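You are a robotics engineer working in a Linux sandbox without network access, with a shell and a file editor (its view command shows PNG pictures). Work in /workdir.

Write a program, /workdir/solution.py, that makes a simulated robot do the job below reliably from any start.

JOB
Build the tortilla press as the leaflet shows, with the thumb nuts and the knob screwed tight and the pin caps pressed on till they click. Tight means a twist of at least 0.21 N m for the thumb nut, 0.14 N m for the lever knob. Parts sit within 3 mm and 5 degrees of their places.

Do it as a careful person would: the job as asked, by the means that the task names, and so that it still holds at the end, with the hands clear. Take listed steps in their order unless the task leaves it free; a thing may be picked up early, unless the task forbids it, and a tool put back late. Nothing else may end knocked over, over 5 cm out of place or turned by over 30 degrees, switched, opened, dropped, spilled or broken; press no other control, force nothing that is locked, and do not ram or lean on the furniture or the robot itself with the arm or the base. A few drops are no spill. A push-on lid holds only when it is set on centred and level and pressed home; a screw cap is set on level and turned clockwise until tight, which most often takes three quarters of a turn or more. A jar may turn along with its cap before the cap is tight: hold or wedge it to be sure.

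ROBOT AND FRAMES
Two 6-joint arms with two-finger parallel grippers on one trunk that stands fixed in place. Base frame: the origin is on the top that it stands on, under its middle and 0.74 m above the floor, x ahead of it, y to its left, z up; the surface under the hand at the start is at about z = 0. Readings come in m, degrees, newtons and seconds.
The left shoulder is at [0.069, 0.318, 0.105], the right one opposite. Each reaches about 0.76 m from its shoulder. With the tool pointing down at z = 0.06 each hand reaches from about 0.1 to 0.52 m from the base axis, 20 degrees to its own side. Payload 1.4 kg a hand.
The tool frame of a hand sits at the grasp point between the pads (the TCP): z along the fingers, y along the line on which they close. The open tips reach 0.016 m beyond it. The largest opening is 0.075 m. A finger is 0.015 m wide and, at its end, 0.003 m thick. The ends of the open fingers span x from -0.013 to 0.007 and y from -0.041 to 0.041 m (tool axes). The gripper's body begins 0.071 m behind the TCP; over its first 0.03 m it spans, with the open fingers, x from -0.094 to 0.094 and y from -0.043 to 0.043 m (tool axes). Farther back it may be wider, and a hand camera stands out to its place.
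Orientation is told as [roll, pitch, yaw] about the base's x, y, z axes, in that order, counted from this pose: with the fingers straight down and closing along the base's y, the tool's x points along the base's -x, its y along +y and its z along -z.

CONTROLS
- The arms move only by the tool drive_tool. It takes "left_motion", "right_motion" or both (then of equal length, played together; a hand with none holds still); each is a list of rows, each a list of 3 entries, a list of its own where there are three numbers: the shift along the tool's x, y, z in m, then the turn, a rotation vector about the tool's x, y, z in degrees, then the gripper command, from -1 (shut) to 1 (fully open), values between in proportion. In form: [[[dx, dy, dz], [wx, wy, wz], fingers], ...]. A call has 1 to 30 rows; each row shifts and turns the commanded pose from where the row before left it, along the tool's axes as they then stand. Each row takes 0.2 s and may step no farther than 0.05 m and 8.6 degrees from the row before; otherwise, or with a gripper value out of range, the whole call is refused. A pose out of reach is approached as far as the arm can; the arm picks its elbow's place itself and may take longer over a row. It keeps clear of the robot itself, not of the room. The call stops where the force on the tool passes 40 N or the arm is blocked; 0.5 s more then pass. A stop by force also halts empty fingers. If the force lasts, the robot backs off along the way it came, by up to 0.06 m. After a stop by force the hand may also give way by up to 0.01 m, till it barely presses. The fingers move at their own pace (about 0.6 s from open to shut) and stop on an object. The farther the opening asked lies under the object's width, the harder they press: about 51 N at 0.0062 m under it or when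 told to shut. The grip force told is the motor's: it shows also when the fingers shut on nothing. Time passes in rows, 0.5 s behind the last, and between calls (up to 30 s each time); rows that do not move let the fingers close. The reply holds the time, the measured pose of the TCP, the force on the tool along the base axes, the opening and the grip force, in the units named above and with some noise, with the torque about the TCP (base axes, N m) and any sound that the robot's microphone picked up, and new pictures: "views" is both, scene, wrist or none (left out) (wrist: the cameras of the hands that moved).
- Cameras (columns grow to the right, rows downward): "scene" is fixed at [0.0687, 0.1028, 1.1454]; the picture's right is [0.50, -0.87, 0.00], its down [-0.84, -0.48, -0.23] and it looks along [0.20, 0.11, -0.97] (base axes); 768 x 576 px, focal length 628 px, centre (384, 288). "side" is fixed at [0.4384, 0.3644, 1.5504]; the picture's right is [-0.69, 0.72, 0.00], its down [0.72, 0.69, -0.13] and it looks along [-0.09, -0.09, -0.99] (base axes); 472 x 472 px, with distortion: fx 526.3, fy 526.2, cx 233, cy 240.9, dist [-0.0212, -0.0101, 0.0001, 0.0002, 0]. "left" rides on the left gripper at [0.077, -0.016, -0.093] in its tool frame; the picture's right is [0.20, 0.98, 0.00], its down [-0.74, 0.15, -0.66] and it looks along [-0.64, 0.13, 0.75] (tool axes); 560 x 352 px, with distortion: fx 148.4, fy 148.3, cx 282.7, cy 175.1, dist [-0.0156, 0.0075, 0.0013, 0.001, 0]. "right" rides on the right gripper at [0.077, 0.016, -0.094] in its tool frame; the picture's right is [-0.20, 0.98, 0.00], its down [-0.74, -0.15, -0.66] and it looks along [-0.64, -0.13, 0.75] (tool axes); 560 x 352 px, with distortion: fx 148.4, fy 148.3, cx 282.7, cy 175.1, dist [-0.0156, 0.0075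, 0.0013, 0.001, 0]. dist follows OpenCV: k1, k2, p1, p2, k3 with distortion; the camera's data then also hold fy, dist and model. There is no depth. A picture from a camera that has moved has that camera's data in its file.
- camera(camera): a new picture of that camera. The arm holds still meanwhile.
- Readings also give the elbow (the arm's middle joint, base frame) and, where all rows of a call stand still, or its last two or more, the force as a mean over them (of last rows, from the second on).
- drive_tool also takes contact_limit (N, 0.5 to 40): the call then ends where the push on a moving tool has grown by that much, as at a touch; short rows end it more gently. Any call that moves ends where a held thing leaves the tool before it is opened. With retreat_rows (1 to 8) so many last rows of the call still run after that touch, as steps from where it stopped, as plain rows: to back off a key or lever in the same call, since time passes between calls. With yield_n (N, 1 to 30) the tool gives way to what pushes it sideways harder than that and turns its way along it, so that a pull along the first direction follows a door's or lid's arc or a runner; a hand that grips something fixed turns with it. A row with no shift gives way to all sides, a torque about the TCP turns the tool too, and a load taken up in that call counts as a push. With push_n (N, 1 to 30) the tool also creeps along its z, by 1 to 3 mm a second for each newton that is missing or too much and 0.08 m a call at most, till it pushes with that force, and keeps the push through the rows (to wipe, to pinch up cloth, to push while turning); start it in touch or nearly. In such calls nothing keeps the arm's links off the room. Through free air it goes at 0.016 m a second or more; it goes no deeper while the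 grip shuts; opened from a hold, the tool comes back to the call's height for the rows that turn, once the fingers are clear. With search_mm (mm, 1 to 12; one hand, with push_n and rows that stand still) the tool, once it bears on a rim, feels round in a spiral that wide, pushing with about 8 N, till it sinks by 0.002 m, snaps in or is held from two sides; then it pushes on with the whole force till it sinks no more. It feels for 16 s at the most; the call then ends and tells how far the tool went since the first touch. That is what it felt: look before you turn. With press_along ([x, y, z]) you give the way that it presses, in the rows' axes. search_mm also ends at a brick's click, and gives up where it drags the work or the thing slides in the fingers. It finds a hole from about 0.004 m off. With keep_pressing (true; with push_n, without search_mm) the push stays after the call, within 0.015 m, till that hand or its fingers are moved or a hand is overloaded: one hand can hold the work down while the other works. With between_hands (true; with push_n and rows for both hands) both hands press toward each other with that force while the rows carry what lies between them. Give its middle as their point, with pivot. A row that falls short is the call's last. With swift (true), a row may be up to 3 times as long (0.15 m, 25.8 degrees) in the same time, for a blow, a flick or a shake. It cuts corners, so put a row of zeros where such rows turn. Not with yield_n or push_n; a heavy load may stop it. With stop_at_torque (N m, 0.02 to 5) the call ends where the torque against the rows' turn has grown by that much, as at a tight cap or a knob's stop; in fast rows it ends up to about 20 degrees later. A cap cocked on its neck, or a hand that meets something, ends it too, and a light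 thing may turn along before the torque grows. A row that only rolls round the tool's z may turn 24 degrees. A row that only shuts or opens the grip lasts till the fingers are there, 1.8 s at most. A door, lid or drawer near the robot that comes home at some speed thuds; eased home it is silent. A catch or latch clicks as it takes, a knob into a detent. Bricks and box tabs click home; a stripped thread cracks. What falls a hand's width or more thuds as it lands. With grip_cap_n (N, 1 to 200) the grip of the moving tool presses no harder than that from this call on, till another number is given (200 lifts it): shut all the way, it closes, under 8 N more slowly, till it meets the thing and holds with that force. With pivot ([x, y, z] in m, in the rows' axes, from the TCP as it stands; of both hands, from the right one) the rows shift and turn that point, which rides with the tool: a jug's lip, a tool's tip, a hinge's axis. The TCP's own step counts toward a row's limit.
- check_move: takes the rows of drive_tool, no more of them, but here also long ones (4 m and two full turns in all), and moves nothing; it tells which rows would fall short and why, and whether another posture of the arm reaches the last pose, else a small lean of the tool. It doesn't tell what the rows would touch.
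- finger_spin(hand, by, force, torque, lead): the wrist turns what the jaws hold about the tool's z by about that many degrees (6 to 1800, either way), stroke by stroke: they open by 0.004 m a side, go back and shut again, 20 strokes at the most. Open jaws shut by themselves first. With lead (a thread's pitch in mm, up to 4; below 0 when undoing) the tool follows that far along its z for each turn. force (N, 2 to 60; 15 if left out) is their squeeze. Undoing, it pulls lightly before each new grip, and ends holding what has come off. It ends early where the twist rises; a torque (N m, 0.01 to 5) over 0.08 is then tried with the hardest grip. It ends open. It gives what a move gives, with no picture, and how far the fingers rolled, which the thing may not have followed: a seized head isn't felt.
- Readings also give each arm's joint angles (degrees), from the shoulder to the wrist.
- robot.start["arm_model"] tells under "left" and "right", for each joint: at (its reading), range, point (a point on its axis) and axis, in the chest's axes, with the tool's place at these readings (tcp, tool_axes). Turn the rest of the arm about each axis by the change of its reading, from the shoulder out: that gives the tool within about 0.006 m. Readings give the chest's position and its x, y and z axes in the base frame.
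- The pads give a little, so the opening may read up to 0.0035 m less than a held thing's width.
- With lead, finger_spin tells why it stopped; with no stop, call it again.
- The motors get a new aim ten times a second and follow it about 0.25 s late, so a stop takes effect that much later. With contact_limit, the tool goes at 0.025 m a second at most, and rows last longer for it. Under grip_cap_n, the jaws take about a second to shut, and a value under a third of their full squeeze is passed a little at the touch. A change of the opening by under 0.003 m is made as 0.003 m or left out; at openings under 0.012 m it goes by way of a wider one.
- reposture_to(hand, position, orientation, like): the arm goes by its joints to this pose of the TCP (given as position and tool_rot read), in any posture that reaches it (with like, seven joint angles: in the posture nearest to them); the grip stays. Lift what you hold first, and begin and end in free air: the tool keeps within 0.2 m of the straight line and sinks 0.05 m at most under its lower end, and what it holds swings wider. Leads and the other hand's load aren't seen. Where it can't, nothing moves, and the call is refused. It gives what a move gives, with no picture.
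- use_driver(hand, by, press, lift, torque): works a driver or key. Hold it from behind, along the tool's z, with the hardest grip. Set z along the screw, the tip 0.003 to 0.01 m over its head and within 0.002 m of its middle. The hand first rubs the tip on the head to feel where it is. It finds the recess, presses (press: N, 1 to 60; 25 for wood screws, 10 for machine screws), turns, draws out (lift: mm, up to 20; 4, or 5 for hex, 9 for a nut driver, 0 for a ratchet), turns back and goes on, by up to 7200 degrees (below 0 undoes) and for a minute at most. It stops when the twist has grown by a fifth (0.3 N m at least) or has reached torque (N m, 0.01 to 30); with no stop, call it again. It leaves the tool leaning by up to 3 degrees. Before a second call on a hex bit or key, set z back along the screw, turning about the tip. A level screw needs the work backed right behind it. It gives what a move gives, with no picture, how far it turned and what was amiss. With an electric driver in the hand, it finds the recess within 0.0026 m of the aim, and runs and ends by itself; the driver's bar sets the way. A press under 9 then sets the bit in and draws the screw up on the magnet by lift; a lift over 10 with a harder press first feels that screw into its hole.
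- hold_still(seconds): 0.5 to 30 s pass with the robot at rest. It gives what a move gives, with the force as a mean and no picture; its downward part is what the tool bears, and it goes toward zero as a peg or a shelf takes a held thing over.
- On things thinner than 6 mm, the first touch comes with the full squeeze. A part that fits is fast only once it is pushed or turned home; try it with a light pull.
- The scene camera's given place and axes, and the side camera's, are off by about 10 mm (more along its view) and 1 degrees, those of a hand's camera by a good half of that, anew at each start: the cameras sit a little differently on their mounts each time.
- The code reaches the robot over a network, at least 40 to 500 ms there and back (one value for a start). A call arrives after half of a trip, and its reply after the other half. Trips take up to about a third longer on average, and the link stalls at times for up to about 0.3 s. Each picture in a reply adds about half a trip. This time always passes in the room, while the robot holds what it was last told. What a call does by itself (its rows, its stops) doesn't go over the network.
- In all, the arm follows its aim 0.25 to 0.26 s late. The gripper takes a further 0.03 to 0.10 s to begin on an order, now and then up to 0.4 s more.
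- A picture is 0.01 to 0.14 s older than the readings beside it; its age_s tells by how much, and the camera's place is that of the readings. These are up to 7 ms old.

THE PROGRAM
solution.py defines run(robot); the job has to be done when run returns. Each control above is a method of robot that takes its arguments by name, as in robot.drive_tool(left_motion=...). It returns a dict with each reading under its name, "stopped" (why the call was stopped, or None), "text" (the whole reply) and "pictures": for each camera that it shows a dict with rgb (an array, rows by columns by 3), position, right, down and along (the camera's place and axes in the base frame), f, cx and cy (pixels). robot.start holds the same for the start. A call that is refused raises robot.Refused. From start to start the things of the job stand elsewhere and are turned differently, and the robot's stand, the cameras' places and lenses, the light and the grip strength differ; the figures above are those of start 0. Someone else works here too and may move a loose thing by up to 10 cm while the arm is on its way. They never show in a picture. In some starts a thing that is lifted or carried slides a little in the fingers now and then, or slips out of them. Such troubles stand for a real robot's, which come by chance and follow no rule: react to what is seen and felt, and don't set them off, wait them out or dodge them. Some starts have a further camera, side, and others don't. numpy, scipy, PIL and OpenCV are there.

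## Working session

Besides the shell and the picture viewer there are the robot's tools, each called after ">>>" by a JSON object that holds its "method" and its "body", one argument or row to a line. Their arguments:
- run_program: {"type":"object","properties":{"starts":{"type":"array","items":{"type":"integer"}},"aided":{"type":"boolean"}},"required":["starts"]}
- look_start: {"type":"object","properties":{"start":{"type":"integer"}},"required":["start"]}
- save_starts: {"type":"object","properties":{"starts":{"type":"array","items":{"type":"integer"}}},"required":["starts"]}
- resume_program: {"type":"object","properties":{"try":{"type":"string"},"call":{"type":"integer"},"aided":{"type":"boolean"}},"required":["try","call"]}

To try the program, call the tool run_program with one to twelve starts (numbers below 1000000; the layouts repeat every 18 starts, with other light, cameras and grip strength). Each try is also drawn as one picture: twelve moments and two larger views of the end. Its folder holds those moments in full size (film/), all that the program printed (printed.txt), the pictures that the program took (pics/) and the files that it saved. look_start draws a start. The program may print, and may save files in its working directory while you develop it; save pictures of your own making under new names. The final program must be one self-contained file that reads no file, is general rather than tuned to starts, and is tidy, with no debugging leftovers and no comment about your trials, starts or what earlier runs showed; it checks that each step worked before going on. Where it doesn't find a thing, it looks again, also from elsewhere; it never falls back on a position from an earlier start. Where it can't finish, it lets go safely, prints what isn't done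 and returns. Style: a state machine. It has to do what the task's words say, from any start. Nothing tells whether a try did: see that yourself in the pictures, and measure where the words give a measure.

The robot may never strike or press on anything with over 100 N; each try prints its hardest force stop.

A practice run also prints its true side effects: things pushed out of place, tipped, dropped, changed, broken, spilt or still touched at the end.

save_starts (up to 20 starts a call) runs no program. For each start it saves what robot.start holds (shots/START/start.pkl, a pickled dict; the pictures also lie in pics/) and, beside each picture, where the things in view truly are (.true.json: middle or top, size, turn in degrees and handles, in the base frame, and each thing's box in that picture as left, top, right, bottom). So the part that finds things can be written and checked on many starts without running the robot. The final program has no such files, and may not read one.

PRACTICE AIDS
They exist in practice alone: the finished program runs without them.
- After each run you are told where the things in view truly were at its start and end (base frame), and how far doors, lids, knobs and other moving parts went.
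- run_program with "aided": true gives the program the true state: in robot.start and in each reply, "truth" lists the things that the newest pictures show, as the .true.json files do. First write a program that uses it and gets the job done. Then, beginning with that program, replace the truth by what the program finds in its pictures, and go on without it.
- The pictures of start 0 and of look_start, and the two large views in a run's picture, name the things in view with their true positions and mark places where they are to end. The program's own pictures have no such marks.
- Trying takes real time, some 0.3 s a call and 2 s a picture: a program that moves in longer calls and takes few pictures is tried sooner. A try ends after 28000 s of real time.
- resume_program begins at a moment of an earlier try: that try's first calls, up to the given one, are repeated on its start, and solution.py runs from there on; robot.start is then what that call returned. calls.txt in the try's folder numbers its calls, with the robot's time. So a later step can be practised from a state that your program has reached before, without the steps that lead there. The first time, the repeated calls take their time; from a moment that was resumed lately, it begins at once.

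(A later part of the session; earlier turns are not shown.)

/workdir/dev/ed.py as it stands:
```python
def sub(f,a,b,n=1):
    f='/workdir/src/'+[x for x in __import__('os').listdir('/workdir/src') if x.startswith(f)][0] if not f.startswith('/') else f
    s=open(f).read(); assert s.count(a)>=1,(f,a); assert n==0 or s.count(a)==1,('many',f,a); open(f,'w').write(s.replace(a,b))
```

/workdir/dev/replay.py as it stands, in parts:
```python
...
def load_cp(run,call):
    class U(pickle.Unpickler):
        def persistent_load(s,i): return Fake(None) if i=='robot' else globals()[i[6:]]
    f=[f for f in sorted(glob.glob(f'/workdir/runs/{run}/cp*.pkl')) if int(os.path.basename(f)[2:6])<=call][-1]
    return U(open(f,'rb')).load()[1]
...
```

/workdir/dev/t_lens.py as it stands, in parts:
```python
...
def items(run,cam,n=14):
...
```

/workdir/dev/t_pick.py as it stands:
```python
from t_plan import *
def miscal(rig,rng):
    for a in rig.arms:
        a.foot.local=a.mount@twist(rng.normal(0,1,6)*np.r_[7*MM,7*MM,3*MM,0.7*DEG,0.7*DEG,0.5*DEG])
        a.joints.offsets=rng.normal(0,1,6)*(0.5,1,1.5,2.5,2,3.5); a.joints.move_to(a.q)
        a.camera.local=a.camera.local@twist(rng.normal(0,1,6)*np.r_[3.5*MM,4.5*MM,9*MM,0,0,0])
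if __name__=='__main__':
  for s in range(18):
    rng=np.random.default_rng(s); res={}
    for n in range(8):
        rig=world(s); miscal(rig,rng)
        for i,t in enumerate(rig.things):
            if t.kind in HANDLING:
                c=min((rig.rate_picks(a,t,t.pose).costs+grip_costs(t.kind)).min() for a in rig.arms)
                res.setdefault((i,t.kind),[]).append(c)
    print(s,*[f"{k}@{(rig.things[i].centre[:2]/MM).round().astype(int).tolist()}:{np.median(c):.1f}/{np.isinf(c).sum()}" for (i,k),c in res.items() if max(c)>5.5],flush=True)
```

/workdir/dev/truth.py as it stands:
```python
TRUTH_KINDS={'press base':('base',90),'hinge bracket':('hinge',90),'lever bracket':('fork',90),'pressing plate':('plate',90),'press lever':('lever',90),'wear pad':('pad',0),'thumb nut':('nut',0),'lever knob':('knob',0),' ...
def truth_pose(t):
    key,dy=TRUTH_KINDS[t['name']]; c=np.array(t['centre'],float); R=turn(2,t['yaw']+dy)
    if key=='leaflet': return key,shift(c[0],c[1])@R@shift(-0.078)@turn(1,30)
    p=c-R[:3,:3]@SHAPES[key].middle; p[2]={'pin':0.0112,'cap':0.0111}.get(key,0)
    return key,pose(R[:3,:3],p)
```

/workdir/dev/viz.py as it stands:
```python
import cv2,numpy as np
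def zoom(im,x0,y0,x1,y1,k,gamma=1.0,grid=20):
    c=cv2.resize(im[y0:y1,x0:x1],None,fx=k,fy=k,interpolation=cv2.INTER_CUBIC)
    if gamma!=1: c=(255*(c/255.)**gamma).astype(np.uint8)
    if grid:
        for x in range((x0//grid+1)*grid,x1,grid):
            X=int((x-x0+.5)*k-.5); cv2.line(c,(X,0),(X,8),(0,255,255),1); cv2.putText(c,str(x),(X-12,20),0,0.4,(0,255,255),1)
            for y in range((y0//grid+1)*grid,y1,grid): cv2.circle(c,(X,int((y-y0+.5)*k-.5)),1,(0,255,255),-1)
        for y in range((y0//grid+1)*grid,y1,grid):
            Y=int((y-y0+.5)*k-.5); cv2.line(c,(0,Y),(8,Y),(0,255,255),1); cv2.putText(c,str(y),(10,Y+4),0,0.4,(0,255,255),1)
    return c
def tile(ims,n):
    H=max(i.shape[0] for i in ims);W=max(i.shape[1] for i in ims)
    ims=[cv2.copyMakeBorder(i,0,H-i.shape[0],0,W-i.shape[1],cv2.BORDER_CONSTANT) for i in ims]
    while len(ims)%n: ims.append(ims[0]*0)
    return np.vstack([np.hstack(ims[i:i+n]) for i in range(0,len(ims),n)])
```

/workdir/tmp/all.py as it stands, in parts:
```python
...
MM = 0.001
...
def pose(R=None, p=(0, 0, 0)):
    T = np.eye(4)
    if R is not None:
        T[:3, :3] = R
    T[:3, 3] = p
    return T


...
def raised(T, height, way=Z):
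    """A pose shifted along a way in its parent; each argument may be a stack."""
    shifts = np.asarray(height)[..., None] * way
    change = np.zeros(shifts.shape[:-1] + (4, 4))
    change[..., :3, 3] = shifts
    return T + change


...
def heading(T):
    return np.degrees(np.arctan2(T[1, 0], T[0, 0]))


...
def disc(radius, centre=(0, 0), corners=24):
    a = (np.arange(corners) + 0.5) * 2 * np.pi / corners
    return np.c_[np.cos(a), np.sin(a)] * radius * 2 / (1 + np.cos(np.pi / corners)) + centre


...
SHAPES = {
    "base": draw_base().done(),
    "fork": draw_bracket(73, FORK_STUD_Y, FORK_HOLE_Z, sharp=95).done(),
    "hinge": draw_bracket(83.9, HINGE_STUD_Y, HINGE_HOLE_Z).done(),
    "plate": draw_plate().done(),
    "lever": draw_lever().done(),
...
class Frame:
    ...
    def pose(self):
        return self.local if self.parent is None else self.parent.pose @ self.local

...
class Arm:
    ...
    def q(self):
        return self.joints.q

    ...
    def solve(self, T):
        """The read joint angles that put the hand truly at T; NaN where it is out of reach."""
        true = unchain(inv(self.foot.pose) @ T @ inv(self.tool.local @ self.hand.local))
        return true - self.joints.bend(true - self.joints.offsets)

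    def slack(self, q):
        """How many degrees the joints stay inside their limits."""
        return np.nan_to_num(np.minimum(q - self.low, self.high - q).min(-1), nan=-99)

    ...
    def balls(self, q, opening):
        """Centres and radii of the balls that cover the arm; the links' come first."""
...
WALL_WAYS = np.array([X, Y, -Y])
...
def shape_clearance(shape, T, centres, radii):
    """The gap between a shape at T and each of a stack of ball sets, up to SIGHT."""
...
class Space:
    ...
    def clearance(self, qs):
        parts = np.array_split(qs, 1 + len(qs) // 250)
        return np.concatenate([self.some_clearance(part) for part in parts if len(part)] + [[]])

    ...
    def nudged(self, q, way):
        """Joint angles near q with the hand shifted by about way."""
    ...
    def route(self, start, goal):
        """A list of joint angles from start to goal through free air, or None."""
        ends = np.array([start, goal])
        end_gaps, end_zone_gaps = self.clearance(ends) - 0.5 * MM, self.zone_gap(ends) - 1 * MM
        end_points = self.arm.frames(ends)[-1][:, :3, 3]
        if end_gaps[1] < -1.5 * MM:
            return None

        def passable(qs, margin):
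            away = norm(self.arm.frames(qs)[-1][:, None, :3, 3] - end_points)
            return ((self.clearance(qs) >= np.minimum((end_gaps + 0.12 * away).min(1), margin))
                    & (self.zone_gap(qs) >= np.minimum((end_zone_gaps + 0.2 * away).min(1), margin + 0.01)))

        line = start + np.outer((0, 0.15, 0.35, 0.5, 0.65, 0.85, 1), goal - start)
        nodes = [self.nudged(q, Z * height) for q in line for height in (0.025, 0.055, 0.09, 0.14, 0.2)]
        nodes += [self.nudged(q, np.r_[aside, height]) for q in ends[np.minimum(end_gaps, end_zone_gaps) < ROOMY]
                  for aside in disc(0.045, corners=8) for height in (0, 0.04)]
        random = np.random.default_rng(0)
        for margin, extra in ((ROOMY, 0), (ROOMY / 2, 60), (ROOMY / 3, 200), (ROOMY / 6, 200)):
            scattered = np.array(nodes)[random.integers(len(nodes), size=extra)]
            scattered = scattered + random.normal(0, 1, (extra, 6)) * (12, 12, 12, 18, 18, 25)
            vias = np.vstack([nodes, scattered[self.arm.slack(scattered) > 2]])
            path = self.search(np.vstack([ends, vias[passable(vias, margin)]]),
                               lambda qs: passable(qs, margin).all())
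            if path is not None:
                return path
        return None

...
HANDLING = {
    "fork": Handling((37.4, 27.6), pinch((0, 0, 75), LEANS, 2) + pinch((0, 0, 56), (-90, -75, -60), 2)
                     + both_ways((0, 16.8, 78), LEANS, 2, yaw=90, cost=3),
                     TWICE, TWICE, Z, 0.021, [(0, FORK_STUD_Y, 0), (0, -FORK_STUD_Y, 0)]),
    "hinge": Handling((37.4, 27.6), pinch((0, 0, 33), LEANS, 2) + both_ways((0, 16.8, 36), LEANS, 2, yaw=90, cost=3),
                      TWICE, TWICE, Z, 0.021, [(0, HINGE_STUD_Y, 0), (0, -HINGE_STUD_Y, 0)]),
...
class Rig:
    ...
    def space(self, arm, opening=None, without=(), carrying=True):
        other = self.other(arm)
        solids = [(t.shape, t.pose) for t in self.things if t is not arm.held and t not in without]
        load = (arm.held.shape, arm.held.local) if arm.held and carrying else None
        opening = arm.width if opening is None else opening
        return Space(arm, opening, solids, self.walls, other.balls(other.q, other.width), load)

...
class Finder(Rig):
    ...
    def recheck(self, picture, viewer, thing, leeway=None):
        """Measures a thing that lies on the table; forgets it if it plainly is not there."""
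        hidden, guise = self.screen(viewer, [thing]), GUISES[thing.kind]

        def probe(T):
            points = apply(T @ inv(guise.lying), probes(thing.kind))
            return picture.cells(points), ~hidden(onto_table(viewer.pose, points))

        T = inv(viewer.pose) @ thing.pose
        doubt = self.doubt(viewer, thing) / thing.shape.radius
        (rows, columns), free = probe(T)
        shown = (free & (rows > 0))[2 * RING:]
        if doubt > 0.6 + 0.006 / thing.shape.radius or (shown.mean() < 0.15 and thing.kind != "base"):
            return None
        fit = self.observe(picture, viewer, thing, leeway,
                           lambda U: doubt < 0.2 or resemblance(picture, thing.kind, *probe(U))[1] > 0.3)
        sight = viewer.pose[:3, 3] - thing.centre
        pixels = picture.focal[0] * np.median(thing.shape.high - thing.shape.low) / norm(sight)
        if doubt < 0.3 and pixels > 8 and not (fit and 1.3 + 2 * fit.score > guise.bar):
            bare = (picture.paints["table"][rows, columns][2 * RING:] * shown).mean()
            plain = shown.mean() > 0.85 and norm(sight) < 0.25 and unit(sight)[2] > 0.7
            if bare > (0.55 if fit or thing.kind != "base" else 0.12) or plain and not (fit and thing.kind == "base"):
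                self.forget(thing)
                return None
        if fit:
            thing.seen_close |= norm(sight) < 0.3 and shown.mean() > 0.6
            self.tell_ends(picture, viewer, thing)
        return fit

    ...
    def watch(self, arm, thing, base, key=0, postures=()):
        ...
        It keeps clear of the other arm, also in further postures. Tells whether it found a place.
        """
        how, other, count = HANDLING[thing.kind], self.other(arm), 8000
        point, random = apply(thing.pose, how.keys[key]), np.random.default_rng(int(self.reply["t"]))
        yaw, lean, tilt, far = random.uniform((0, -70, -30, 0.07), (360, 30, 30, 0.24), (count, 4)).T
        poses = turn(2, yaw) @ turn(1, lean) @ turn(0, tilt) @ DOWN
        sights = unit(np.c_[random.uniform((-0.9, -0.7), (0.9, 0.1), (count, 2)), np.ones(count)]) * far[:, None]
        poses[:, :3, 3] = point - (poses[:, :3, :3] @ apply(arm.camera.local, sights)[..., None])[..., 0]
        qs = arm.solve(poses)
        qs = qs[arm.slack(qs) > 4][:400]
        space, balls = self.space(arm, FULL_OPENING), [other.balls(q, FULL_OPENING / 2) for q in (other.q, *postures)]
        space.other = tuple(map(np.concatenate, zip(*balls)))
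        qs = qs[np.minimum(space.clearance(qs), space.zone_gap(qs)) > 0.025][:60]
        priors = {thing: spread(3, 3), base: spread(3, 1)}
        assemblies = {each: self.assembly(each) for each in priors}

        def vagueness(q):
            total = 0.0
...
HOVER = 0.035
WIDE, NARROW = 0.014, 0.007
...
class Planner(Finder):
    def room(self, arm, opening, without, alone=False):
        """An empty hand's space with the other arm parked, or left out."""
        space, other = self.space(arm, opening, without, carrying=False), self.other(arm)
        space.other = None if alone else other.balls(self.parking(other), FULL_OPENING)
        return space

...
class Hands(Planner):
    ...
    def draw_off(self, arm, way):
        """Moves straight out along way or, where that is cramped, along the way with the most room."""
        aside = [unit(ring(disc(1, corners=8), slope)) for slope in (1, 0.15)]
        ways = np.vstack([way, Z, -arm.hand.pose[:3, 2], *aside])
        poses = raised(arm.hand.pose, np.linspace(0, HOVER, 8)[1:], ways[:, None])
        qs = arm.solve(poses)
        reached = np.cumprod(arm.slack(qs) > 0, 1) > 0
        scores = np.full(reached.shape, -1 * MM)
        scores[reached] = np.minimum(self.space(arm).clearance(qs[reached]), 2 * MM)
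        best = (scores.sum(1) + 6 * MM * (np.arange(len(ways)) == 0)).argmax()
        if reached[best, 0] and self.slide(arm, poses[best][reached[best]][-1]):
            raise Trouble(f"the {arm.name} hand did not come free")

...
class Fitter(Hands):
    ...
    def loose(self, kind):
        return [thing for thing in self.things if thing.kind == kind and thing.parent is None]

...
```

```bash
cd /workdir; cat src/s08*.py; cat dev/x16.py dev/t_85.py dev/t_91.py dev/t_pick2.py dev/replay.py
```

```text
# ---------------------------------------------------------------------------------------------
# Moving and looking
# ---------------------------------------------------------------------------------------------

SHUT = 0.0
STICTION = np.array([0.7, 1.3, 0.9, 1.5, 1.5, 1.5])
FADING = np.linspace(1, 0, 14) * np.resize((1, -1), 14)
GOOD_FIT = 0.2


def quiet_dither(q):
    """A joint wiggle that frees every joint from its friction and moves the TCP least."""
    wiggles = grid(*[(1, -1)] * 6) * STICTION
    motion = wiggles @ body_jacobian(q).T * (1, 1, 1, 0.03, 0.03, 0.03)
    return wiggles[norm(motion).argmin()]


def rows_for(arm, plan):
    """The robot's rows for a list of (aim, opening), from the arm's present aim."""
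    poses = arm.as_read(np.array([arm.aim] + [aim for aim, _ in plan]))
    steps = [untwist(inv(a) @ b) for a, b in zip(poses, poses[1:])]
    return [[step[:3].tolist(), (step[3:] / DEG).tolist(), float(np.clip(2 * opening / FULL_OPENING - 1, -1, 1))]
            for step, (_, opening) in zip(steps, plan)]


class Rig:
    """The robot and what it believes about the room."""

    def __init__(self, robot):
        self.robot, self.reply = robot, robot.start
        self.belief = Belief()
        self.arms = [Arm(self.belief, name, robot.start) for name in SIDES]
        self.things, self.snaps = [], 0
        balls = [arm.balls(arm.q, arm.width) for arm in self.arms]
        self.walls = np.max([(centres @ WALL_WAYS.T + radii[:, None]).max(0) for centres, radii in balls], 0)

    def other(self, arm):
        return self.arms[arm is self.arms[0]]

    def space(self, arm, opening=None, without=(), carrying=True):
        other = self.other(arm)
        solids = [(t.shape, t.pose) for t in self.things if t is not arm.held and t not in without]
        load = (arm.held.shape, arm.held.local) if arm.held and carrying else None
        opening = arm.width if opening is None else opening
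        return Space(arm, opening, solids, self.walls, other.balls(other.q, other.width), load)

    def call(self, control, **arguments):
        try:
            self.reply = getattr(self.robot, control)(**arguments)
        except self.robot.Refused as refusal:
            raise Trouble(f"{control} was refused: {refusal}")
        self.snaps += "snap" in self.reply["text"]
        for arm in self.arms:
            arm.take_reading(self.reply)
        return self.reply

    def permits(self, arm, qs):
        """Asks the robot whether it would take a hand through these joint angles."""
        rows = rows_for(arm, [(q, arm.opening) for q in qs])
        return "fall short" not in self.robot.check_move(**{arm.name + "_motion": rows})["text"]

    def drive(self, plans, **options):
        """Plays (aim, opening) lists, one for each arm given. Tells why it stopped, if it did."""
        count = max(map(len, plans.values()))
        for first in range(0, count, 30):
            motions = {}
            for arm, plan in plans.items():
                part = (plan + plan[-1:] * (count - len(plan)))[first:first + 30]
                motions[arm.name + "_motion"] = rows_for(arm, part)
                arm.aim, arm.opening = part[-1]
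            reply = self.call("drive_tool", **motions, **options)
            stopped = reply["stopped"] or ("as far as the arm can" in reply["text"] and "it fell short")
            if stopped:
                for arm in plans:
                    arm.aim, arm.aim_known = arm.q, False
                return stopped
        return None

    def rows_through(self, arm, qs, stride, start=None):
        """A plan through joint angles in steps of at most stride (m), from the present aim."""
        plan, last = [], arm.aim if start is None else start
        for q in qs:
            fine = np.linspace(last, arm.command(q), 9)
            tools = chain(fine)[-1]
            steps = np.array([apart(a, b) for a, b in zip(tools, tools[1:])]).max(0) * 8
            count = int(np.ceil(max(steps[0] / stride, steps[1] / min(8.2, stride * 400), 1e-6)))
            plan += [(aim, arm.opening) for aim in np.linspace(last, fine[-1], count + 1)[1:]]
            last = fine[-1]
        return plan

    def reach(self, arm, T):
        q = arm.solve(T)
        if not np.all(arm.slack(q) > -1):
            raise Trouble(f"the {arm.name} hand cannot reach there")
        return q

    def line(self, arm, T):
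        """Joint angles along the straight way from where the hand is to T."""
        count = 1 + int(apart(arm.hand.pose, T)[0] / 0.015)
        return self.reach(arm, between(arm.hand.pose, T, np.arange(1, count + 1) / count))

    def slide(self, arm, T, stride=0.01, **options):
        return self.drive({arm: self.rows_through(arm, self.line(arm, T), stride)}, **options)

    def set_fingers(self, arm, opening):
        if self.drive({arm: [(arm.aim, opening)] * 2}):
            raise Trouble("the fingers were stopped")

    def resume_aim(self, arm):
        """Tells the arm a pose outright, so that the relative rows start from a known one."""
        arm.bias = np.zeros(6)
        q = arm.command(arm.q)
        T = arm.as_read(q)
        angles = Rotation.from_matrix((T @ DOWN)[:3, :3]).as_euler("xyz", degrees=True)
        with suppress(Trouble):
            self.call("reposture_to", hand=arm.name, position=T[:3, 3].tolist(), orientation=angles.tolist(),
                      like=list(self.reply[arm.name + "_joint angles"]))
            arm.aim, arm.aim_known = q, True

    def travel(self, arm, q, opening=None):
        """Goes to joint angles through free air; the fingers close at once, or open once there is room."""
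        if not arm.aim_known or np.abs(arm.bias).max() > 1:
            self.resume_aim(arm)
        space = self.space(arm, None if opening is None else min(opening, arm.width))
        path = space.route(arm.q, q)
        if path is None:
            arm.mishaps.append(arm.frames(q)[-1])
            raise Trouble(f"no free way for the {arm.name} arm")
        plan = [(arm.aim, arm.opening)]
        for a, b in zip(path, path[1:]):
            pieces = np.linspace(a, b, 2 + int(norm((b - a) * JOINT_PACE) / 22))
            gaps = space.clearance(np.linspace(a, b, 3 * len(pieces) - 2))
            for i, piece in enumerate(pieces[1:]):
                stride = np.clip(0.012 + gaps[3 * i:3 * i + 4].min(), 0.015, 0.035 if arm.held else 0.048)
                plan += self.rows_through(arm, [piece], stride, plan[-1][0])
        if opening is not None:
            aims = np.array([aim for aim, _ in plan])
            cramped = (opening > arm.width + 1 * MM) & (self.space(arm, opening).clearance(aims) < 0.006)
            first = np.flatnonzero(cramped).max(initial=-3) + 3
            plan[first:] = [(aim, opening) for aim in aims[min(first, len(aims) - 1):]]
        stopped = self.drive({arm: plan})
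        if stopped or np.abs(arm.q - q).max() > 10:
            arm.aim_known = False
            raise Trouble(f"the {arm.name} arm did not get through: {stopped}")

    def miss(self, arm, T):
        """How far the hand is from T; with a part in it, how far across its way that part's keys are."""
        if arm.held is None:
            return max(apart(arm.hand.pose, T)[0], apart(arm.hand.pose, T)[1] * 0.5 * MM)
        how, error = HANDLING[arm.held.kind], inv(T @ arm.held.local) @ arm.held.pose
        misses = (apply(error, how.keys) - how.keys) * how.weights
        return max(norm(misses).max(), apart(arm.hand.pose, T)[1] * 0.5 * MM)

    def settle(self, arm, T, tolerance, tries=5):
        """Brings the hand to rest at T nearby, wiggling the joints out of their friction."""
        q = self.reach(arm, T)
        for _ in range(tries):
            if self.miss(arm, T) < tolerance:
                return True
            wiggle = quiet_dither(q)
            plan = self.rows_through(arm, self.line(arm, T), 0.01)[:-1]
            if self.drive({arm: plan + [(arm.command(q) + wiggle * share, arm.opening) for share in FADING]}):
                raise Trouble(f"the {arm.name} hand met something")
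            arm.bias = np.clip(arm.bias + 0.8 * (q - arm.q), -4, 4)
        return self.miss(arm, T) < tolerance

    def screen(self, viewer, but=()):
        """A test for which points, given in a camera's frame, are hidden from it or nearly so."""
        into = inv(viewer.pose)
        solids = [(t.shape, into @ t.pose) for t in self.things if t not in but] + [(STAND, into)]
        centres, radii = [], []
        for arm in self.arms:
            own = arm.camera is viewer
            balls = arm.balls(arm.q, arm.width)
            centres.append(apply(into, balls[0][:LINK_BALL_COUNT if own else None]))
            radii.append(balls[1][:LINK_BALL_COUNT if own else None])
            if own and arm.hand not in but:
                hand = into @ arm.hand.pose
                solids += [(FINGERS[s], hand @ shift(y=s * arm.width / 2)) for s in (-1, 1)] + [(PALM, hand)]
        centres, radii = np.vstack(centres), np.concatenate(radii)
        solids = [(shape, inv(T), apply(T, shape.middle), shape.radius + 0.002) for shape, T in solids]

        def hidden(points):
            far = norm(points)
            along = np.clip(points @ centres.T / far[:, None], 0, far[:, None])
            mask = ((centres ** 2).sum(1) - 2 * along * (points @ centres.T) / far[:, None] + along ** 2
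                    < radii ** 2).any(1)
            for shape, U, middle, radius in solids:
                ahead = points @ middle / far
                near = ~mask & (middle @ middle - ahead ** 2 < radius ** 2) & (ahead - radius < far)
                if near.any():
                    mask[near] = shape.hides(U[:3, 3], apply(U, points[near]), 1 * MM)
            return mask
        return hidden

    def leeway(self, thing):
        """How a thing may have moved unnoticed: in the fingers, or where it stands loose."""
        for arm in self.arms:
            if arm.held is thing:
                swing = 4 if thing.shape.radius > 0.03 else 0.3
                return thing.looseness((2.5, 0.2, 2.5), (0.4, swing, 0.4), arm.hand.pose @ shift(z=0.008))
        if thing.parent is None:
            return thing.looseness((2, 2, 0.1), (0.05, 0.05, 12 if thing.kind == "cap" else 1.5))
        return None

    def may_have_swung(self, thing):
        return thing.kind in SWIVELLING and self.belief.relation(thing.parent, thing)[2][5, 5] > (0.3 * DEG) ** 2

    def assembly(self, thing):
        """A thing with all that is fitted to it and has not swung, and their shape as one."""
        members = [thing]
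        for member in members:
            members += [t for t in self.things if t.parent is member and not self.may_have_swung(t)]
        if len(members) == 1:
            return members, thing.shape
        shape = Shape()
        for member in members:
            shape.join(member.shape, inv(thing.pose) @ member.pose)
        return members, shape.done()

    def observe(self, picture, viewer, thing, leeway=None, plausible=lambda T: True):
        """Fits a thing, with all that is fitted to it, where it is expected; believes a good fit."""
        members, shape = self.assembly(thing)
        T, _, prior = self.belief.relation(viewer, thing)
        hidden = self.screen(viewer, members)
        fit, looser = fit_shape(picture, shape, T, prior, hidden), np.zeros((6, 6))
        for freedom, margin in () if leeway is None else ((leeway, 0.01), (12 * leeway, 0.05)):
            moved = fit_shape(picture, shape, T, prior + freedom, hidden)
            if moved and moved.score > GOOD_FIT and moved.size > 25 and plausible(T @ twist(moved.offset)):
                gain = (moved.score - (fit.score if fit else 0) - margin) * moved.size
                before, after = (painted_share(picture, thing.kind, U, hidden) for U in (T, T @ twist(moved.offset)))
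                if gain > 3 and after > before - 0.2 and evidence(moved, prior + freedom) > evidence(moved, prior) + 2:
                    fit, looser = moved, freedom
        if fit is None or fit.score < GOOD_FIT or fit.size < 15 or not plausible(T @ twist(fit.offset)):
            return None
        thing.blur(looser)
        self.belief.absorb(viewer, thing, fit)
        return fit

    def picture(self, camera):
        return Picture(self.robot.camera(camera=camera)["pictures"][camera])

    def wrist_picture(self, arm):
        """A picture from a hand that has come to rest; the first ones also tell how its camera sits."""
        for _ in range(4):
            before = arm.hand.pose
            self.drive({arm: [(arm.aim, arm.opening)]}, views="wrist")
            if apart(before, arm.hand.pose)[0] < 2 * MM:
                break
        picture = Picture(self.reply["pictures"][arm.name])
        if arm.finger_fits < 5 and arm.held is None:
            T, _, prior = self.belief.relation(arm.camera, arm.hand)
            fit = fit_shape(picture, draw_finger_lines(arm.side, arm.width), T, prior,
                            self.screen(arm.camera, [arm.hand]))
            if fit and fit.score > 0.35:
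                self.belief.absorb(arm.camera, arm.hand, fit)
                arm.finger_fits += 1
        return picture


# whole job with checkpoints at each tick_off / survey end
def _wrap(name):
    f=getattr(Job,name)
    def g(self):
        L('STATE',name,self.step.name); t0=time.process_time()
        try: r=f(self)
        except Trouble as e:
            L('TROUBLE',e); DEV['troubles']=DEV.get('troubles',0)+1
            if DEV['troubles']>=TROUBLES: L('ABORT'); checkpoint(self,self,'abort'); return None
            raise
        if DEV['calls']>CALLS: L('ABORT calls'); return None
        if name=='choose': m=self.move; L('MOVE',m.arm.name,round(m.cost,2),'relay' if m.is_relay else '',m.thing.centre/MM,'way',m.way,'grip',mmdeg(m.grip).round(0),f'{time.process_time()-t0:.1f}s')
        if name in('tick_off','survey','set_down','tighten') or (name=='fit' and self.step.kind in SCREWED+('cap',)): checkpoint(self,self,f'{name} done={self.done}')
        if name=='finish': self.picture('scene'); [self.picture(a.name) for a in self.arms]
        if name=='tick_off' and self.done>=LAST: return None
        return r
    setattr(Job,name,g)
for _n in 'survey tick_off choose fetch set_down fit refit tighten press review recover finish give_up'.split(): _wrap(_n)
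def _after(cls,name,report):
    f=getattr(cls,name)
    def g(self,*a,**k):
        t0=time.process_time(); r=f(self,*a,**k); report(self,r,time.process_time()-t0,*a,**k); return r
    setattr(cls,name,g)
_after(Finder,'watch',lambda s,r,t,arm,*a,**k:L('WATCH',arm.name,r,(inv(s.base.pose)@arm.camera.pose)[:3,3]/MM,f'{t:.1f}s'))
_after(Hands,'short_of',lambda s,r,t,arm,T,way:L('WORK',round(r/MM,1),mmdeg(inv(T@arm.held.local)@arm.held.pose)))
_after(Hands,'work_in',lambda s,r,t,*a:L('SHORT',round(r/MM,1)))
_after(Fitter,'screw',lambda s,r,t,th,arm,ax,g,sw:L('SCREWED',arm.name,sw,'lean',round(np.degrees(np.arccos(-g[2,2])))))
_after(Hands,'stroke',lambda s,r,t,arm,th,*a:L('STROKE',a[-1],r[0],round(heading(r[1])),r[1][:3,3]/MM,'left',round(s.thread_left(th)/MM,1)))
_after(Fitter,'take_again',lambda s,r,t,thing,*a:L('RETAKEN',thing.kind))
_sits=sits
def sits(thing,T,above=0.0):
    r=_sits(thing,T,above); k=HANDLING[thing.kind].keys; who=sys._getframe(1).f_code.co_name
    if who in('insert','check_seat') or not r: L('SITS',who,r,round(norm(apply(inv(T)@thing.pose,k)-k).max()/MM,1),mmdeg(inv(T)@thing.pose))
    return r
_look=Finder.look
def look(self,arm,*w,**k):
    r=_look(self,arm,*w,**k)
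    if sys._getframe(1).f_code.co_name=='review':
        st=[s for s in LEAFLET if s.kind==w[0].kind][0]; L('ASIDE',arm.name,r,apply(inv(self.base.pose@st.seat)@w[0].pose,HANDLING[st.kind].keys)[:,1]/MM)
    return r
Finder.look=look
def run(robot):
    job=restore(robot)
    if job is None: job=Job(robot); state=job.survey
    else:
        if 'base' not in vars(job):
            job.base=job.fitted['base']; job.snaps=0; job.tight=False
            for n,a in(('wear pad','plate'),('knob','lever')):
                if n in job.fitted: job.fitted[n].hand_to(job.fitted[a])
        job.attempts=0; state=job.next_step
        if job.done==len(LEAFLET): job.done-=1; job.tight=True
    try: job.run(state)
    except Exception:
        import traceback; traceback.print_exc(file=_LOG); _LOG.flush(); raise
from replay import *
job=load_cp('042_start85',103); arm=job.arms[0]; sp=job.space(arm)
print(arm.hand.pose[:3,3], arm.held.pose[:3,3], heading(arm.held.pose))
for d in (0,0.25,0.5,0.75,1,1.5,2):
  row=[]
  for z in (0,0.01,0.03,0.06):
    T=raised(arm.hand.pose,1,np.array([0.03*d,0.0137*d,z-0.006])); q=arm.solve(T); load=apply(T@arm.held.local,arm.held.shape.skeleton)
    row.append(f"{sp.clearance(q[None])[0]/MM:.1f}/{shape_distance(STAND,load).min()/MM:.1f}/z{sp.zone_gap(q[None])[0]/MM:.0f}")
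  print(d,*row)
from replay import *
job=load_cp('042_start91',803)
print(job.walls, job.step.name, [len(a.mishaps) for a in job.arms])
cap=job.loose('cap')[0]; T=job.anchor.pose@job.step.seat; print(cap.centre,T[:3,3])
for arm in job.arms:
    p=job.rate_picks(arm,cap,cap.pose); u=job.rate_puts(arm,cap,T); u2=job.rate_puts(arm,cap,T,job.pin)
    print(arm.name,'picks',np.isfinite(p.costs).sum(),p.costs.min(),'puts',np.isfinite(u.costs).sum(),u.costs.min(),'pairs',np.isfinite(u2.costs).sum(),u2.costs.min())
    h,c=job.rate_holds(arm,job.pin); print(' holds',len(h),c.min(initial=99))
    print(p.costs.round(1),u2.costs.round(1))
job2=load_cp('041_start73',9999); print(job2.walls, job2.base.centre, job.base.centre)
for j in (job,job2):
    for a in j.arms: print(a.name,mmdeg(inv(a.mount)@a.foot.pose) if 'mmdeg' in globals() else untwist(inv(a.mount)@a.foot.pose)/np.r_[[MM]*3,[DEG]*3],a.joints.offsets)
from t_pick import *
def why(sp,q):
    c,r=sp.arm.balls(q[None],sp.opening); out={'table':(c[...,2]-r).min()}
    for sh,T in sp.solids: 
        k=([k for k,v in SHAPES.items() if v is sh] or ['STAND'])[0]; f=2 if k=='STAND' else 0; out[k]=min(out.get(k,1),shape_clearance(sh,T,c[:,f:],r[f:])[0])
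    k=min(out,key=out.get); return f"{k[:4]}{out[k]/MM:.0f}"
s,kind=int(sys.argv[1]),sys.argv[2]
rng=np.random.default_rng(s)
for n in range(8):
    rig=world(s); miscal(rig,rng)
    t=max((t for t in rig.things if t.kind==kind),key=lambda t:t.centre[0]); how=HANDLING[kind]
    c=min((rig.rate_picks(a,t,t.pose).costs+grip_costs(t.kind)).min() for a in rig.arms)
    if np.isinf(c):
        print('case',n,t.centre, [x.centre for x in rig.things if x.kind=='leaflet'])
        for arm in rig.arms:
            sp=rig.room(arm,how.width+WIDE,[t]); rows=[]
            for g in how.grips:
                for U in how.turns:
                    P=t.pose@U@g.pose; q=arm.solve(raised(P,(0,HOVER))); sl=arm.slack(q)
                    if sl[0]>-3: rows.append((sp.clearance(q[:1])[0],f"x{g.pose[0,3]/MM:.0f} lean{lean(P):.0f} sl{sl[0]:.0f}/{sl[1]:.0f} {why(sp,q[0])}"))
            print(arm.name,[r[1] for r in sorted(rows,reverse=True)[:6]])
from t_s2 import *
def views(run):
    vs=sorted(glob.glob(f'/workdir/runs/{run}/view*.pkl'))
    fs=sorted((f for f in glob.glob(f'/workdir/runs/{run}/pics/*.png') if '/000_' not in f),key=lambda f:int(os.path.basename(f).split('_')[0]))
    return {int(v[-8:-4]):(v,f) for v,f in zip(vs,fs)}
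def load_view(vf):
    v=pickle.load(open(vf[0],'rb')); d=dict(v['data']); d['rgb']=cv2.imread(vf[1])[...,::-1].copy(); return v,Picture(d)
def load_cp(run,call):
    class U(pickle.Unpickler):
        def persistent_load(s,i): return Fake(None) if i=='robot' else globals()[i[6:]]
    f=[f for f in sorted(glob.glob(f'/workdir/runs/{run}/cp*.pkl')) if int(os.path.basename(f)[2:6])<=call][-1]
    return U(open(f,'rb')).load()[1]
def rig_at(run,call,vs=None):
    "the last checkpoint before a view, with arms and things set as they were at that view"
    vs=vs or views(run); call=max(c for c in vs if c<=call); v,p=load_view(vs[call]); job=load_cp(run,call)
    pool=job.things+job.missing; job.things=[]
    for k,T,fitted in v['things']:
        t=min((t for t in pool if t.kind==k),key=lambda t:norm(t.pose[:3,3]-T[:3,3])); pool.remove(t); job.things.append(t); t.want=T
    job.missing=pool
    for a in job.arms:
        q,a.width,C,H,held=v['arms'][a.name]; a.joints.move_to(q); a.aim=q; a.opening=a.width; a.hand.local=inv(a.tool.pose)@H; a.camera.local=inv(H)@C
        a.held=None if held is None else job.things[held]
        if a.held: a.held.parent=a.hand
    for t in sorted(job.things,key=lambda t:t.parent is not None): t.local=t.want if t.parent is None else inv(t.parent.pose)@t.want
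    return job,v,p
```

```bash
cd /workdir/dev; export OMP_NUM_THREADS=1; cat > t_91b.py <<'E'
from replay import *
job=load_cp('042_start91',803)
def why(sp,q):
    c,r=sp.arm.balls(q[None],sp.opening); out={'table':(c[...,2]-r).min(),'wall':(sp.walls - c[0]@WALL_WAYS.T - r[:,None]).min()}
    for sh,T in sp.solids: 
        k=([k for k,v in SHAPES.items() if v is sh] or ['STAND'])[0]; f=2 if k=='STAND' else 0; out[k]=min(out.get(k,1),shape_clearance(sh,T,c[:,f:],r[f:])[0])
    k=min(out,key=out.get); return f"{k[:4]}{out[k]/MM:.0f}"
t=job.loose('cap')[0]; how=HANDLING['cap']
for x in job.things:
    if x.parent is None: print(x.kind,(x.centre/MM).round(),round(heading(x.pose)))
print(t.pose.round(2))
arm=job.arms[1]
sp=job.room(arm,how.width+WIDE,[t]); rows=[]
for g in how.grips:
    for U in how.turns:
        P=t.pose@U@g.pose; q=arm.solve(raised(P,(0,HOVER))); sl=arm.slack(q)
        if sl[0]>-3: rows.append((sp.clearance(q[:1])[0],f"zdir{P[:3,2].round(2)} sl{sl[0]:.0f}/{sl[1]:.0f} {why(sp,q[0])}"))
for r in sorted(rows,reverse=True)[:14]: print(r[1])
E
python t_91b.py; python t_85.py
```

```text
leaflet [ 632. -243.  131.] 0
rest [356. -55.   7.] 12
base [ 370. -248.   20.] 10
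cap [ 263. -398.   11.] 25
knob [ 243. -458.   17.] 0
[[ 0.9  -0.43  0.    0.26]
 [ 0.43  0.9  -0.   -0.4 ]
 [-0.    0.    1.    0.01]
 [ 0.    0.    0.    1.  ]]
zdir[-0.  0. -1.] sl37/28 fork-0
zdir[-0.07  0.14 -0.99] sl30/22 knob-0
zdir[ 0.19 -0.41 -0.89] sl30/36 fork-1
zdir[ 0.25 -0.53 -0.81] sl24/31 fork-2
zdir[-0.19  0.41 -0.89] sl16/9 knob-4
zdir[-0.13  0.28 -0.95] sl23/16 knob-4
zdir[-0.7  -0.16 -0.7 ] sl-0/-7 tabl-7
zdir[ 0.74  0.01 -0.67] sl15/21 tabl-8
zdir[ 0.76 -0.14 -0.63] sl7/13 tabl-8
zdir[ 0.13 -0.28 -0.95] sl36/39 leve-8
zdir[ 0.77 -0.29 -0.57] sl-1/7 tabl-8
zdir[ 0.13 -0.28 -0.95] sl-2/-2 nut-8
zdir[-0.25  0.53 -0.81] sl9/3 knob-9
zdir[ 0.07 -0.14 -0.99] sl42/34 fork-11
[0.1452 0.3853 0.0408] [0.145  0.3854 0.0062] 90.57225024886854
0 0.3/22.4/z15 -2.6/12.4/z15 -22.6/-7.6/z16 -20.0/-5.0/z21
0.25 0.3/22.4/z23 -2.6/12.4/z23 -22.6/-7.6/z23 -20.0/-5.0/z29
0.5 0.3/22.4/z31 -2.6/12.4/z31 -22.0/-7.0/z31 -20.0/-5.0/z36
0.75 0.3/22.4/z39 -2.5/12.5/z39 -19.1/-4.1/z39 -20.0/-5.0/z40
1 0.3/23.8/z40 -0.2/14.8/z40 -19.1/-4.1/z40 -19.9/-4.9/z40
1.5 0.3/27.1/z40 2.8/17.8/z40 -6.9/8.2/z40 -6.9/8.2/z40
2 0.3/34.7/z40 10.3/28.1/z40 8.2/23.2/z40 8.2/23.2/z40
```

```bash
cd /workdir; cat src/s04*.py; sed -n '/^def refine/,$p' src/s03*.py; grep -n "def draw_nut" -A14 src/s02*.py; grep -n "def draw_knob" -A12 src/s02*.py;  grep -n "def draw_pin" -A22 src/s02*.py
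```

```text
# ---------------------------------------------------------------------------------------------
# What is believed: a tree of frames under one Kalman filter
# ---------------------------------------------------------------------------------------------

def evidence(fit, prior):
    """The log likelihood of a fit under a prior, up to a constant."""
    offset = np.linalg.solve(np.linalg.inv(prior) + fit.information, fit.pull)
    return (fit.pull @ offset - np.linalg.slogdet(np.eye(6) + fit.information @ prior)[1]) / 2


class Belief:
    def __init__(self):
        self.frames = []
        self.covariance = np.zeros((0, 0))

    def add(self, frame, covariance):
        """Makes room for a frame's errors and tells where they stand in the state."""
        old = len(self.covariance)
        self.covariance = np.pad(self.covariance, (0, len(covariance)))
        self.covariance[old:, old:] = covariance
        self.frames.append(frame)
        return slice(old, old + len(covariance))

    def relation(self, viewer, frame):
        """The pose of frame in viewer, its Jacobian by the state, and its covariance."""
        T = inv(viewer.pose) @ frame.pose
        A = frame.jacobian() - adjoint(inv(T)) @ viewer.jacobian()
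        return T, A, A @ self.covariance @ A.T + frame.roughness

    def absorb(self, viewer, frame, fit):
        """Takes in a fit of frame as seen from viewer."""
        T, A, before = self.relation(viewer, frame)
        gain = np.linalg.solve(before, A @ self.covariance).T
        after = np.linalg.inv(np.linalg.inv(before) + fit.information)
        offset = after @ fit.pull
        goal = T @ twist(A @ gain @ offset)
        for _ in range(2):
            errors = gain @ offset
            for each in self.frames:
                each.correct(errors[each.span])
            offset = untwist(inv(frame.pose) @ viewer.pose @ goal)
        self.covariance -= gain @ (before - after) @ gain.T
        self.covariance = (self.covariance + self.covariance.T) / 2


class Frame:
    """A frame whose pose in its parent, or in the room, is estimated."""

    roughness = spread(0.1, 0.04)

    def __init__(self, belief, parent, local, covariance):
        self.belief, self.parent, self.local = belief, parent, local
        self.span = belief.add(self, covariance)

    @property
    def pose(self):
        return self.local if self.parent is None else self.parent.pose @ self.local

    def own_jacobian(self):
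        return np.eye(6)

    def jacobian(self):
        if self.parent is None:
            J = np.zeros((6, len(self.belief.covariance)))
        else:
            J = adjoint(inv(self.local)) @ self.parent.jacobian()
        J[:, self.span] += self.own_jacobian()
        return J

    def correct(self, error):
        self.local = self.local @ twist(error)

    def blur(self, covariance, keep=1.0):
        """Keeps a share of the frame's present error and adds a fresh one."""
        P = self.belief.covariance
        P[self.span] *= keep
        P[:, self.span] *= keep
        P[self.span, self.span] += covariance

    def put(self, parent, local, covariance):
        """Sets the frame anew, forgetting where it was."""
        self.parent, self.local = parent, local
        self.blur(covariance, keep=0)

    def rebase(self, T):
        """Takes another frame, which stands at T in this one, for its own."""
        A, P = adjoint(inv(T)), self.belief.covariance
        self.local = self.local @ T
        P[self.span] = A @ P[self.span]
        P[:, self.span] = P[:, self.span] @ A.T

    def hand_to(self, parent):
        """Changes the parent and keeps the pose."""
        J, T = self.jacobian(), self.pose
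        self.parent, self.local = parent, T if parent is None else inv(parent.pose) @ T
        if parent is not None:
            J -= adjoint(inv(self.local)) @ parent.jacobian()
        P = self.belief.covariance
        P[self.span] = J @ P
        P[:, self.span] = P @ J.T


class Thing(Frame):
    """proof counts the marks seen that tell its one end from the other."""

    def __init__(self, belief, kind):
        super().__init__(belief, None, shift(), spread(0.01, 0.01))
        self.kind, self.proof, self.seen_close = kind, 0.0, False
        if kind == "leaflet":
            self.roughness = spread(4, 1)

    @property
    def shape(self):
        return SHAPES[self.kind]

    @property
    def centre(self):
        return apply(self.pose, self.shape.middle)

    def looseness(self, mm, degrees, axes=None):
        """The covariance of shifts and turns along axes (the room's if None) about its middle."""
        axes = pose(None, self.centre) if axes is None else axes
        A = adjoint(inv(self.pose) @ axes)
        covariance = A @ spread(mm, degrees) @ A.T
        if self.kind in ("nut", "knob"):
            covariance[5] = covariance[:, 5] = 0
        return covariance


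def refine(picture, shape, T, prior, hidden, offset):
    """Pulls the shape, at T @ twist(offset) in the camera's frame, onto the picture's edges."""
    stiffness = np.linalg.inv(prior)
    for reach, sigmas in FIT_ROUNDS:
        U = T @ twist(offset)
        chosen, weights = picture.outline(shape, U, hidden)
        if len(chosen) < 8:
            return None
        points = apply(U, shape.rounded(chosen, inv(U)[:3, 3]))
        pixels = picture.project(points)
        normals = picture.across(points, shape.tangents[chosen] @ U[:3, :3].T)
        motion = picture.motion(points, normals) @ adjoint(U)
        motion[:, :3] = motion[:, :3] @ twist(offset)[:3, :3].T
        pairs = cKDTree(pixels).query_pairs(3.0, output_type="ndarray")
        a, b = pairs.T
        beside = np.abs(((pixels[a] - pixels[b]) * normals[a]).sum(1)) > 0.5
        crowded = np.unique(pairs[beside & (np.abs((normals[a] * normals[b]).sum(1)) > 0.92)])
        weights[crowded] *= 0.2
        peaks = picture.edge_peaks(pixels, normals, shape.kinds[chosen] == LINE, reach)
        step, crispness = np.zeros(6), shape.crispness(chosen, inv(U)[:3, 3])
        for sigma in np.repeat(sigmas, 2):
            misses, quality = match_edges(*peaks, motion @ step, sigma)
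            trust = weights * crispness * quality / max(sigma, 1) ** 2 / (1 + weights.sum() / 600)
            information = motion.T @ (motion * trust[:, None])
            step += np.linalg.solve(information + stiffness,
                                    motion.T @ (trust * misses) - stiffness @ (offset + step))
        offset = offset + step
    quality = match_edges(*peaks, motion @ step, 0.8)[1]
    return Fit(offset, information, (information + stiffness) @ offset,
               weights @ quality / weights.sum(), weights.sum())


def first_guesses(picture, shape, T, prior, hidden):
    """Offsets to refine from: where the prior is wide, the best of a grid laid over it."""
    chosen = picture.outline(shape, T, hidden, gap=3)[0]
    if len(chosen) < 5:
        return []
    chosen = chosen[::1 + len(chosen) // 90]
    root = np.linalg.cholesky(prior)
    _, pixels, axes = np.linalg.svd(picture.sensitivity(shape, T, chosen) @ root / np.sqrt(len(chosen)), False)
    if pixels[0] < 1.5:
        return [np.zeros(6)]
    for blur in (2, 3, 4, 6, 8, 12):
        counts = np.floor(3.2 * pixels / blur / 0.9).astype(int)
        if np.prod(2 * counts + 1) < 9000:
            break
    trials = grid(*(np.arange(-n, n + 1) * 0.9 * blur / max(p, 1e-3) for n, p in zip(counts, pixels)))
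    trials = trials[norm(trials) < 3.8]
    offsets = trials @ axes @ root.T
    scores = picture.rough_scores(shape.points[chosen], shape.tangents[chosen], T @ twist(offsets), blur)
    scores -= 0.003 * norm(trials) ** 2
    guesses = []
    while len(guesses) < 3 and scores.max() > -1:
        best = scores.argmax()
        guesses.append(offsets[best])
        scores[norm((trials - trials[best]) * pixels) < 2 * blur] = -9
    return guesses


def fit_shape(picture, shape, T, prior, hidden):
    """The best fit of a shape near T, or None where too little of it is in view."""
    guesses = first_guesses(picture, shape, T, prior, hidden)
    fits = [refine(picture, shape, T, prior, hidden, guess) for guess in guesses]
    return max(filter(None, fits), default=None,
               key=lambda fit: fit.score - 0.004 * fit.offset @ np.linalg.solve(prior, fit.offset))


204:def draw_nut():
205-    shape = Shape().lathe([(13.75, 5), (13.75, 14.6)], fillet=0.75)
206-    return shape.lathe([(8.5, 0.4), (8.5, 5)], unseen=(1,)).circle(3.1, (0, 0), 15.2, 1, corners=12)
207-
208-
209-def draw_knob():
210-    head = [(17.7, 16.3), (17.7, 28.2), (16.5, 30.6), (9.2, 33.7), (1, 34)]
211-    return Shape().lathe([(10.6, 0.3), (10.6, 16.3)], unseen=(1,)).lathe(head, sharp=70, fillet=0.6)
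212-
213-
214-def draw_pin():
215-    """Its origin lies under the head; the shank points along -y."""
216-    shape = Shape().prism(octagon(21.8), 0, PIN_HEAD, "y", fillet=0.9, sharp=50)
217-    return shape.lathe([(3.9, 0), (3.9, -45), (2.2, -SHANK)], axis="y", unseen=(0,))
218-
209:def draw_knob():
210-    head = [(17.7, 16.3), (17.7, 28.2), (16.5, 30.6), (9.2, 33.7), (1, 34)]
211-    return Shape().lathe([(10.6, 0.3), (10.6, 16.3)], unseen=(1,)).lathe(head, sharp=70, fillet=0.6)
212-
213-
214-def draw_pin():
215-    """Its origin lies under the head; the shank points along -y."""
216-    shape = Shape().prism(octagon(21.8), 0, PIN_HEAD, "y", fillet=0.9, sharp=50)
217-    return shape.lathe([(3.9, 0), (3.9, -45), (2.2, -SHANK)], axis="y", unseen=(0,))
218-
219-
220-def draw_cap():
221-    """Its mouth faces +y."""
214:def draw_pin():
215-    """Its origin lies under the head; the shank points along -y."""
216-    shape = Shape().prism(octagon(21.8), 0, PIN_HEAD, "y", fillet=0.9, sharp=50)
217-    return shape.lathe([(3.9, 0), (3.9, -45), (2.2, -SHANK)], axis="y", unseen=(0,))
218-
219-
220-def draw_cap():
221-    """Its mouth faces +y."""
222-    shape = Shape().prism(octagon(22), -CAP_HALF, CAP_HALF, "y", fillet=0.9)
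223-    return shape.circle(5.2, (0, 0), CAP_HALF, 1, "y")
224-
225-
226-def draw_rest():
227-    shape = Shape().prism(oblong(-45, 45, -12, 12), 0.7, 8, unseen=(1,))
228-    for a, b in ((-45, -33.5), (-26.5, 26.5), (33.5, 45)):
229-        shape.prism(oblong(a, b, -12, 12), 8, 13, unseen=(0,))
230-    return shape
231-
232-
233-def draw_leaflet():
234-    return Shape(4).prism(oblong(0, 3, -211, 211), 0, 305)
235-
236-
```

```bash
cd /workdir/dev; export OMP_NUM_THREADS=1; cp -r ../src ../tmp/src_042; python - <<'E'
from ed import *
sub('s06',"for aside in disc(0.045, corners=8) for height in (0, 0.04)]","for far in (0.045, 0.1) for aside in disc(far, corners=8) for height in (0.006, 0.04)]")
sub('s11',"""        scores[reached] = np.minimum(self.space(arm).clearance(qs[reached]), 2 * MM)
        best = (scores.sum(1) + 6 * MM * (np.arange(len(ways)) == 0)).argmax()
""","""        scores[reached] = np.minimum(space.clearance(qs[reached]), 2 * MM)
        headroom = np.minimum(space.clearance(np.array([space.nudged(q, 0.03 * Z) for q in qs[:, -1]])), 0)
        best = (scores.sum(1) + 0.1 * headroom * reached[:, -1] + 6 * MM * (np.arange(len(ways)) == 0)).argmax()
""")
sub('s11',"        qs = arm.solve(poses)\n        reached =","        qs, space = arm.solve(poses), self.space(arm)\n        reached =")
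sub('s09',"if doubt < 0.3 and pixels > 8 and not","if doubt < 0.3 and pixels > (16 if fit else 8) and not")
E
sed -n '/def solve/,/^$/p;/def slack/,/^$/p' ../src/s05*.py; sed -n '/^def unchain/,/^$/p' ../src/s05*.py; cat t_s2.py | head -30; cat lib.py | head -60
```

```text
    def solve(self, T):
        """The read joint angles that put the hand truly at T; NaN where it is out of reach."""
        true = unchain(inv(self.foot.pose) @ T @ inv(self.tool.local @ self.hand.local))
        return true - self.joints.bend(true - self.joints.offsets)

    def slack(self, q):
        """How many degrees the joints stay inside their limits."""
        return np.nan_to_num(np.minimum(q - self.low, self.high - q).min(-1), nan=-99)

def unchain(T):
    """The joint angles for tool poses given in the arm's foot."""
    wrist = T @ inv(FLANGE)
    x, y, z = np.moveaxis(wrist[..., :3, 3], -1, 0)
    swivel = np.arctan2(y, x)
    M = turn(2, -swivel / DEG) @ wrist
    pitch = np.arctan2(-M[..., 2, 0], M[..., 0, 0])
    pitch = np.where(pitch < -np.pi / 2, pitch + 2 * np.pi, pitch)
    shoulder, elbow = shoulder_and_elbow(np.hypot(x, y) - 0.02 - 0.074 * np.cos(pitch),
                                         z + 0.074 * np.sin(pitch))
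    return np.stack([swivel, shoulder, elbow, pitch - shoulder - elbow,
                     np.arcsin(np.clip(M[..., 1, 0], -1, 1)),
                     np.arctan2(-M[..., 1, 2], M[..., 1, 1])], -1) / DEG

from lib import *
class Fake:
    def __init__(s,st): s.start=st
    def camera(s,camera): return s.cur
    def check_move(s,**k): s.asked=getattr(s,'asked',0)+1; return {'text':'ok'}
def report(rig,truth,tag,t0,verbose=True):
    out=[]; used=set()
    b=[t for t in rig.things if t.kind=='base']; tb=[t for k,t in truth if k=='base'][0]
    for t in rig.things:
        if t.kind=='leaflet': out.append(f"leaflet@{((t.centre-tb[:3,3])/MM).round()[:2].astype(int).tolist()},{heading(t.pose):.0f},{np.degrees(np.arctan2(t.pose[0,2],t.pose[2,2])):.0f}"); continue
        d,i=min((norm(apply(T,t.shape.middle)-t.centre) if k==t.kind else 9,i) for i,(k,T) in enumerate(truth))
        per=180 if t.kind in('hinge','fork','pad','rest') else 360
        e=(heading(t.pose)-heading(truth[i][1])+per/2)%per-per/2 if t.kind not in('nut','knob') else 0
        if d>0.045 or i in used: out.append(f'FALSE {t.kind}@{(t.centre[:2]/MM).round()}')
        elif abs(e)>12 or (verbose and t.kind in TWO_ENDED): out.append(f"{t.kind}:{e:.0f}/p{t.proof:.0f}")
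        used.add(i)
    print(tag,f'{time.time()-t0:.0f}s','missing',' '.join(t.kind for t in rig.missing),'|',*out,'walls',(rig.walls/MM).round().astype(int).tolist(),'base y',round(tb[1,3]/MM),flush=True)
def see(rig,c,r):
    rig.robot.cur=r
    if c in SIDES: a=rig.arms[c=='right']; p=rig.wrist_picture(a); v=a.camera
    else: p=rig.picture(c); v=rig.fixed_cameras[c]
    rig.scan(p,v); return p,v
def draw(rig,p,v,k=1):
    im=cv2.resize(p.rgb[...,::-1],None,fx=k,fy=k,interpolation=cv2.INTER_CUBIC)
    for t in rig.things:
        U=inv(v.pose)@t.pose; i,_=p.outline(t.shape,U,rig.screen(v,[t]),gap=2)
        for u in p.project(apply(U,t.shape.points[i])): cv2.circle(im,(int((u[0]+.5)*k),int((u[1]+.5)*k)),0,(0,255,0),-1)
        c=apply(U,t.shape.middle); u=p.project(c)
        if p.shows(c,u): cv2.putText(im,t.kind,(int(u[0]*k)+6,int(u[1]*k)-6),0,0.4,(0,255,255),1)
    w=rig.walls; line=np.vstack([np.linspace(a,b,200) for a,b in(((0,w[1],0),(w[0],w[1],0)),((w[0],w[1],0),(w[0],-w[2],0)),((w[0],-w[2],0),(0,-w[2],0)))]); c=apply(inv(v.pose),line); u=p.project(c)
import os,pickle,json,sys,time,glob
os.environ['OMP_NUM_THREADS']='1'
exec(compile(''.join(open(f).read() for f in sorted(glob.glob('/workdir/src/s*.py'))),'/workdir/tmp/all.py','exec'))
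open('/workdir/tmp/all.py','w').write(''.join(open(f).read() for f in sorted(glob.glob('/workdir/src/s*.py'))))
from viz import *
np.set_printoptions(precision=4,suppress=True,linewidth=170)
exec(open('/workdir/dev/truth.py').read())
def load_start(s): return pickle.load(open(f'/workdir/shots/{s}/start.pkl','rb'))
def load_truth(s):
    T={}
    for f in sorted(glob.glob(f'/workdir/shots/{s}/pics/*.true.json')):
        for t in json.load(open(f))['things']: T[t['name'],tuple(t['centre'])]=t
    return [truth_pose(t) for t in T.values()]
```

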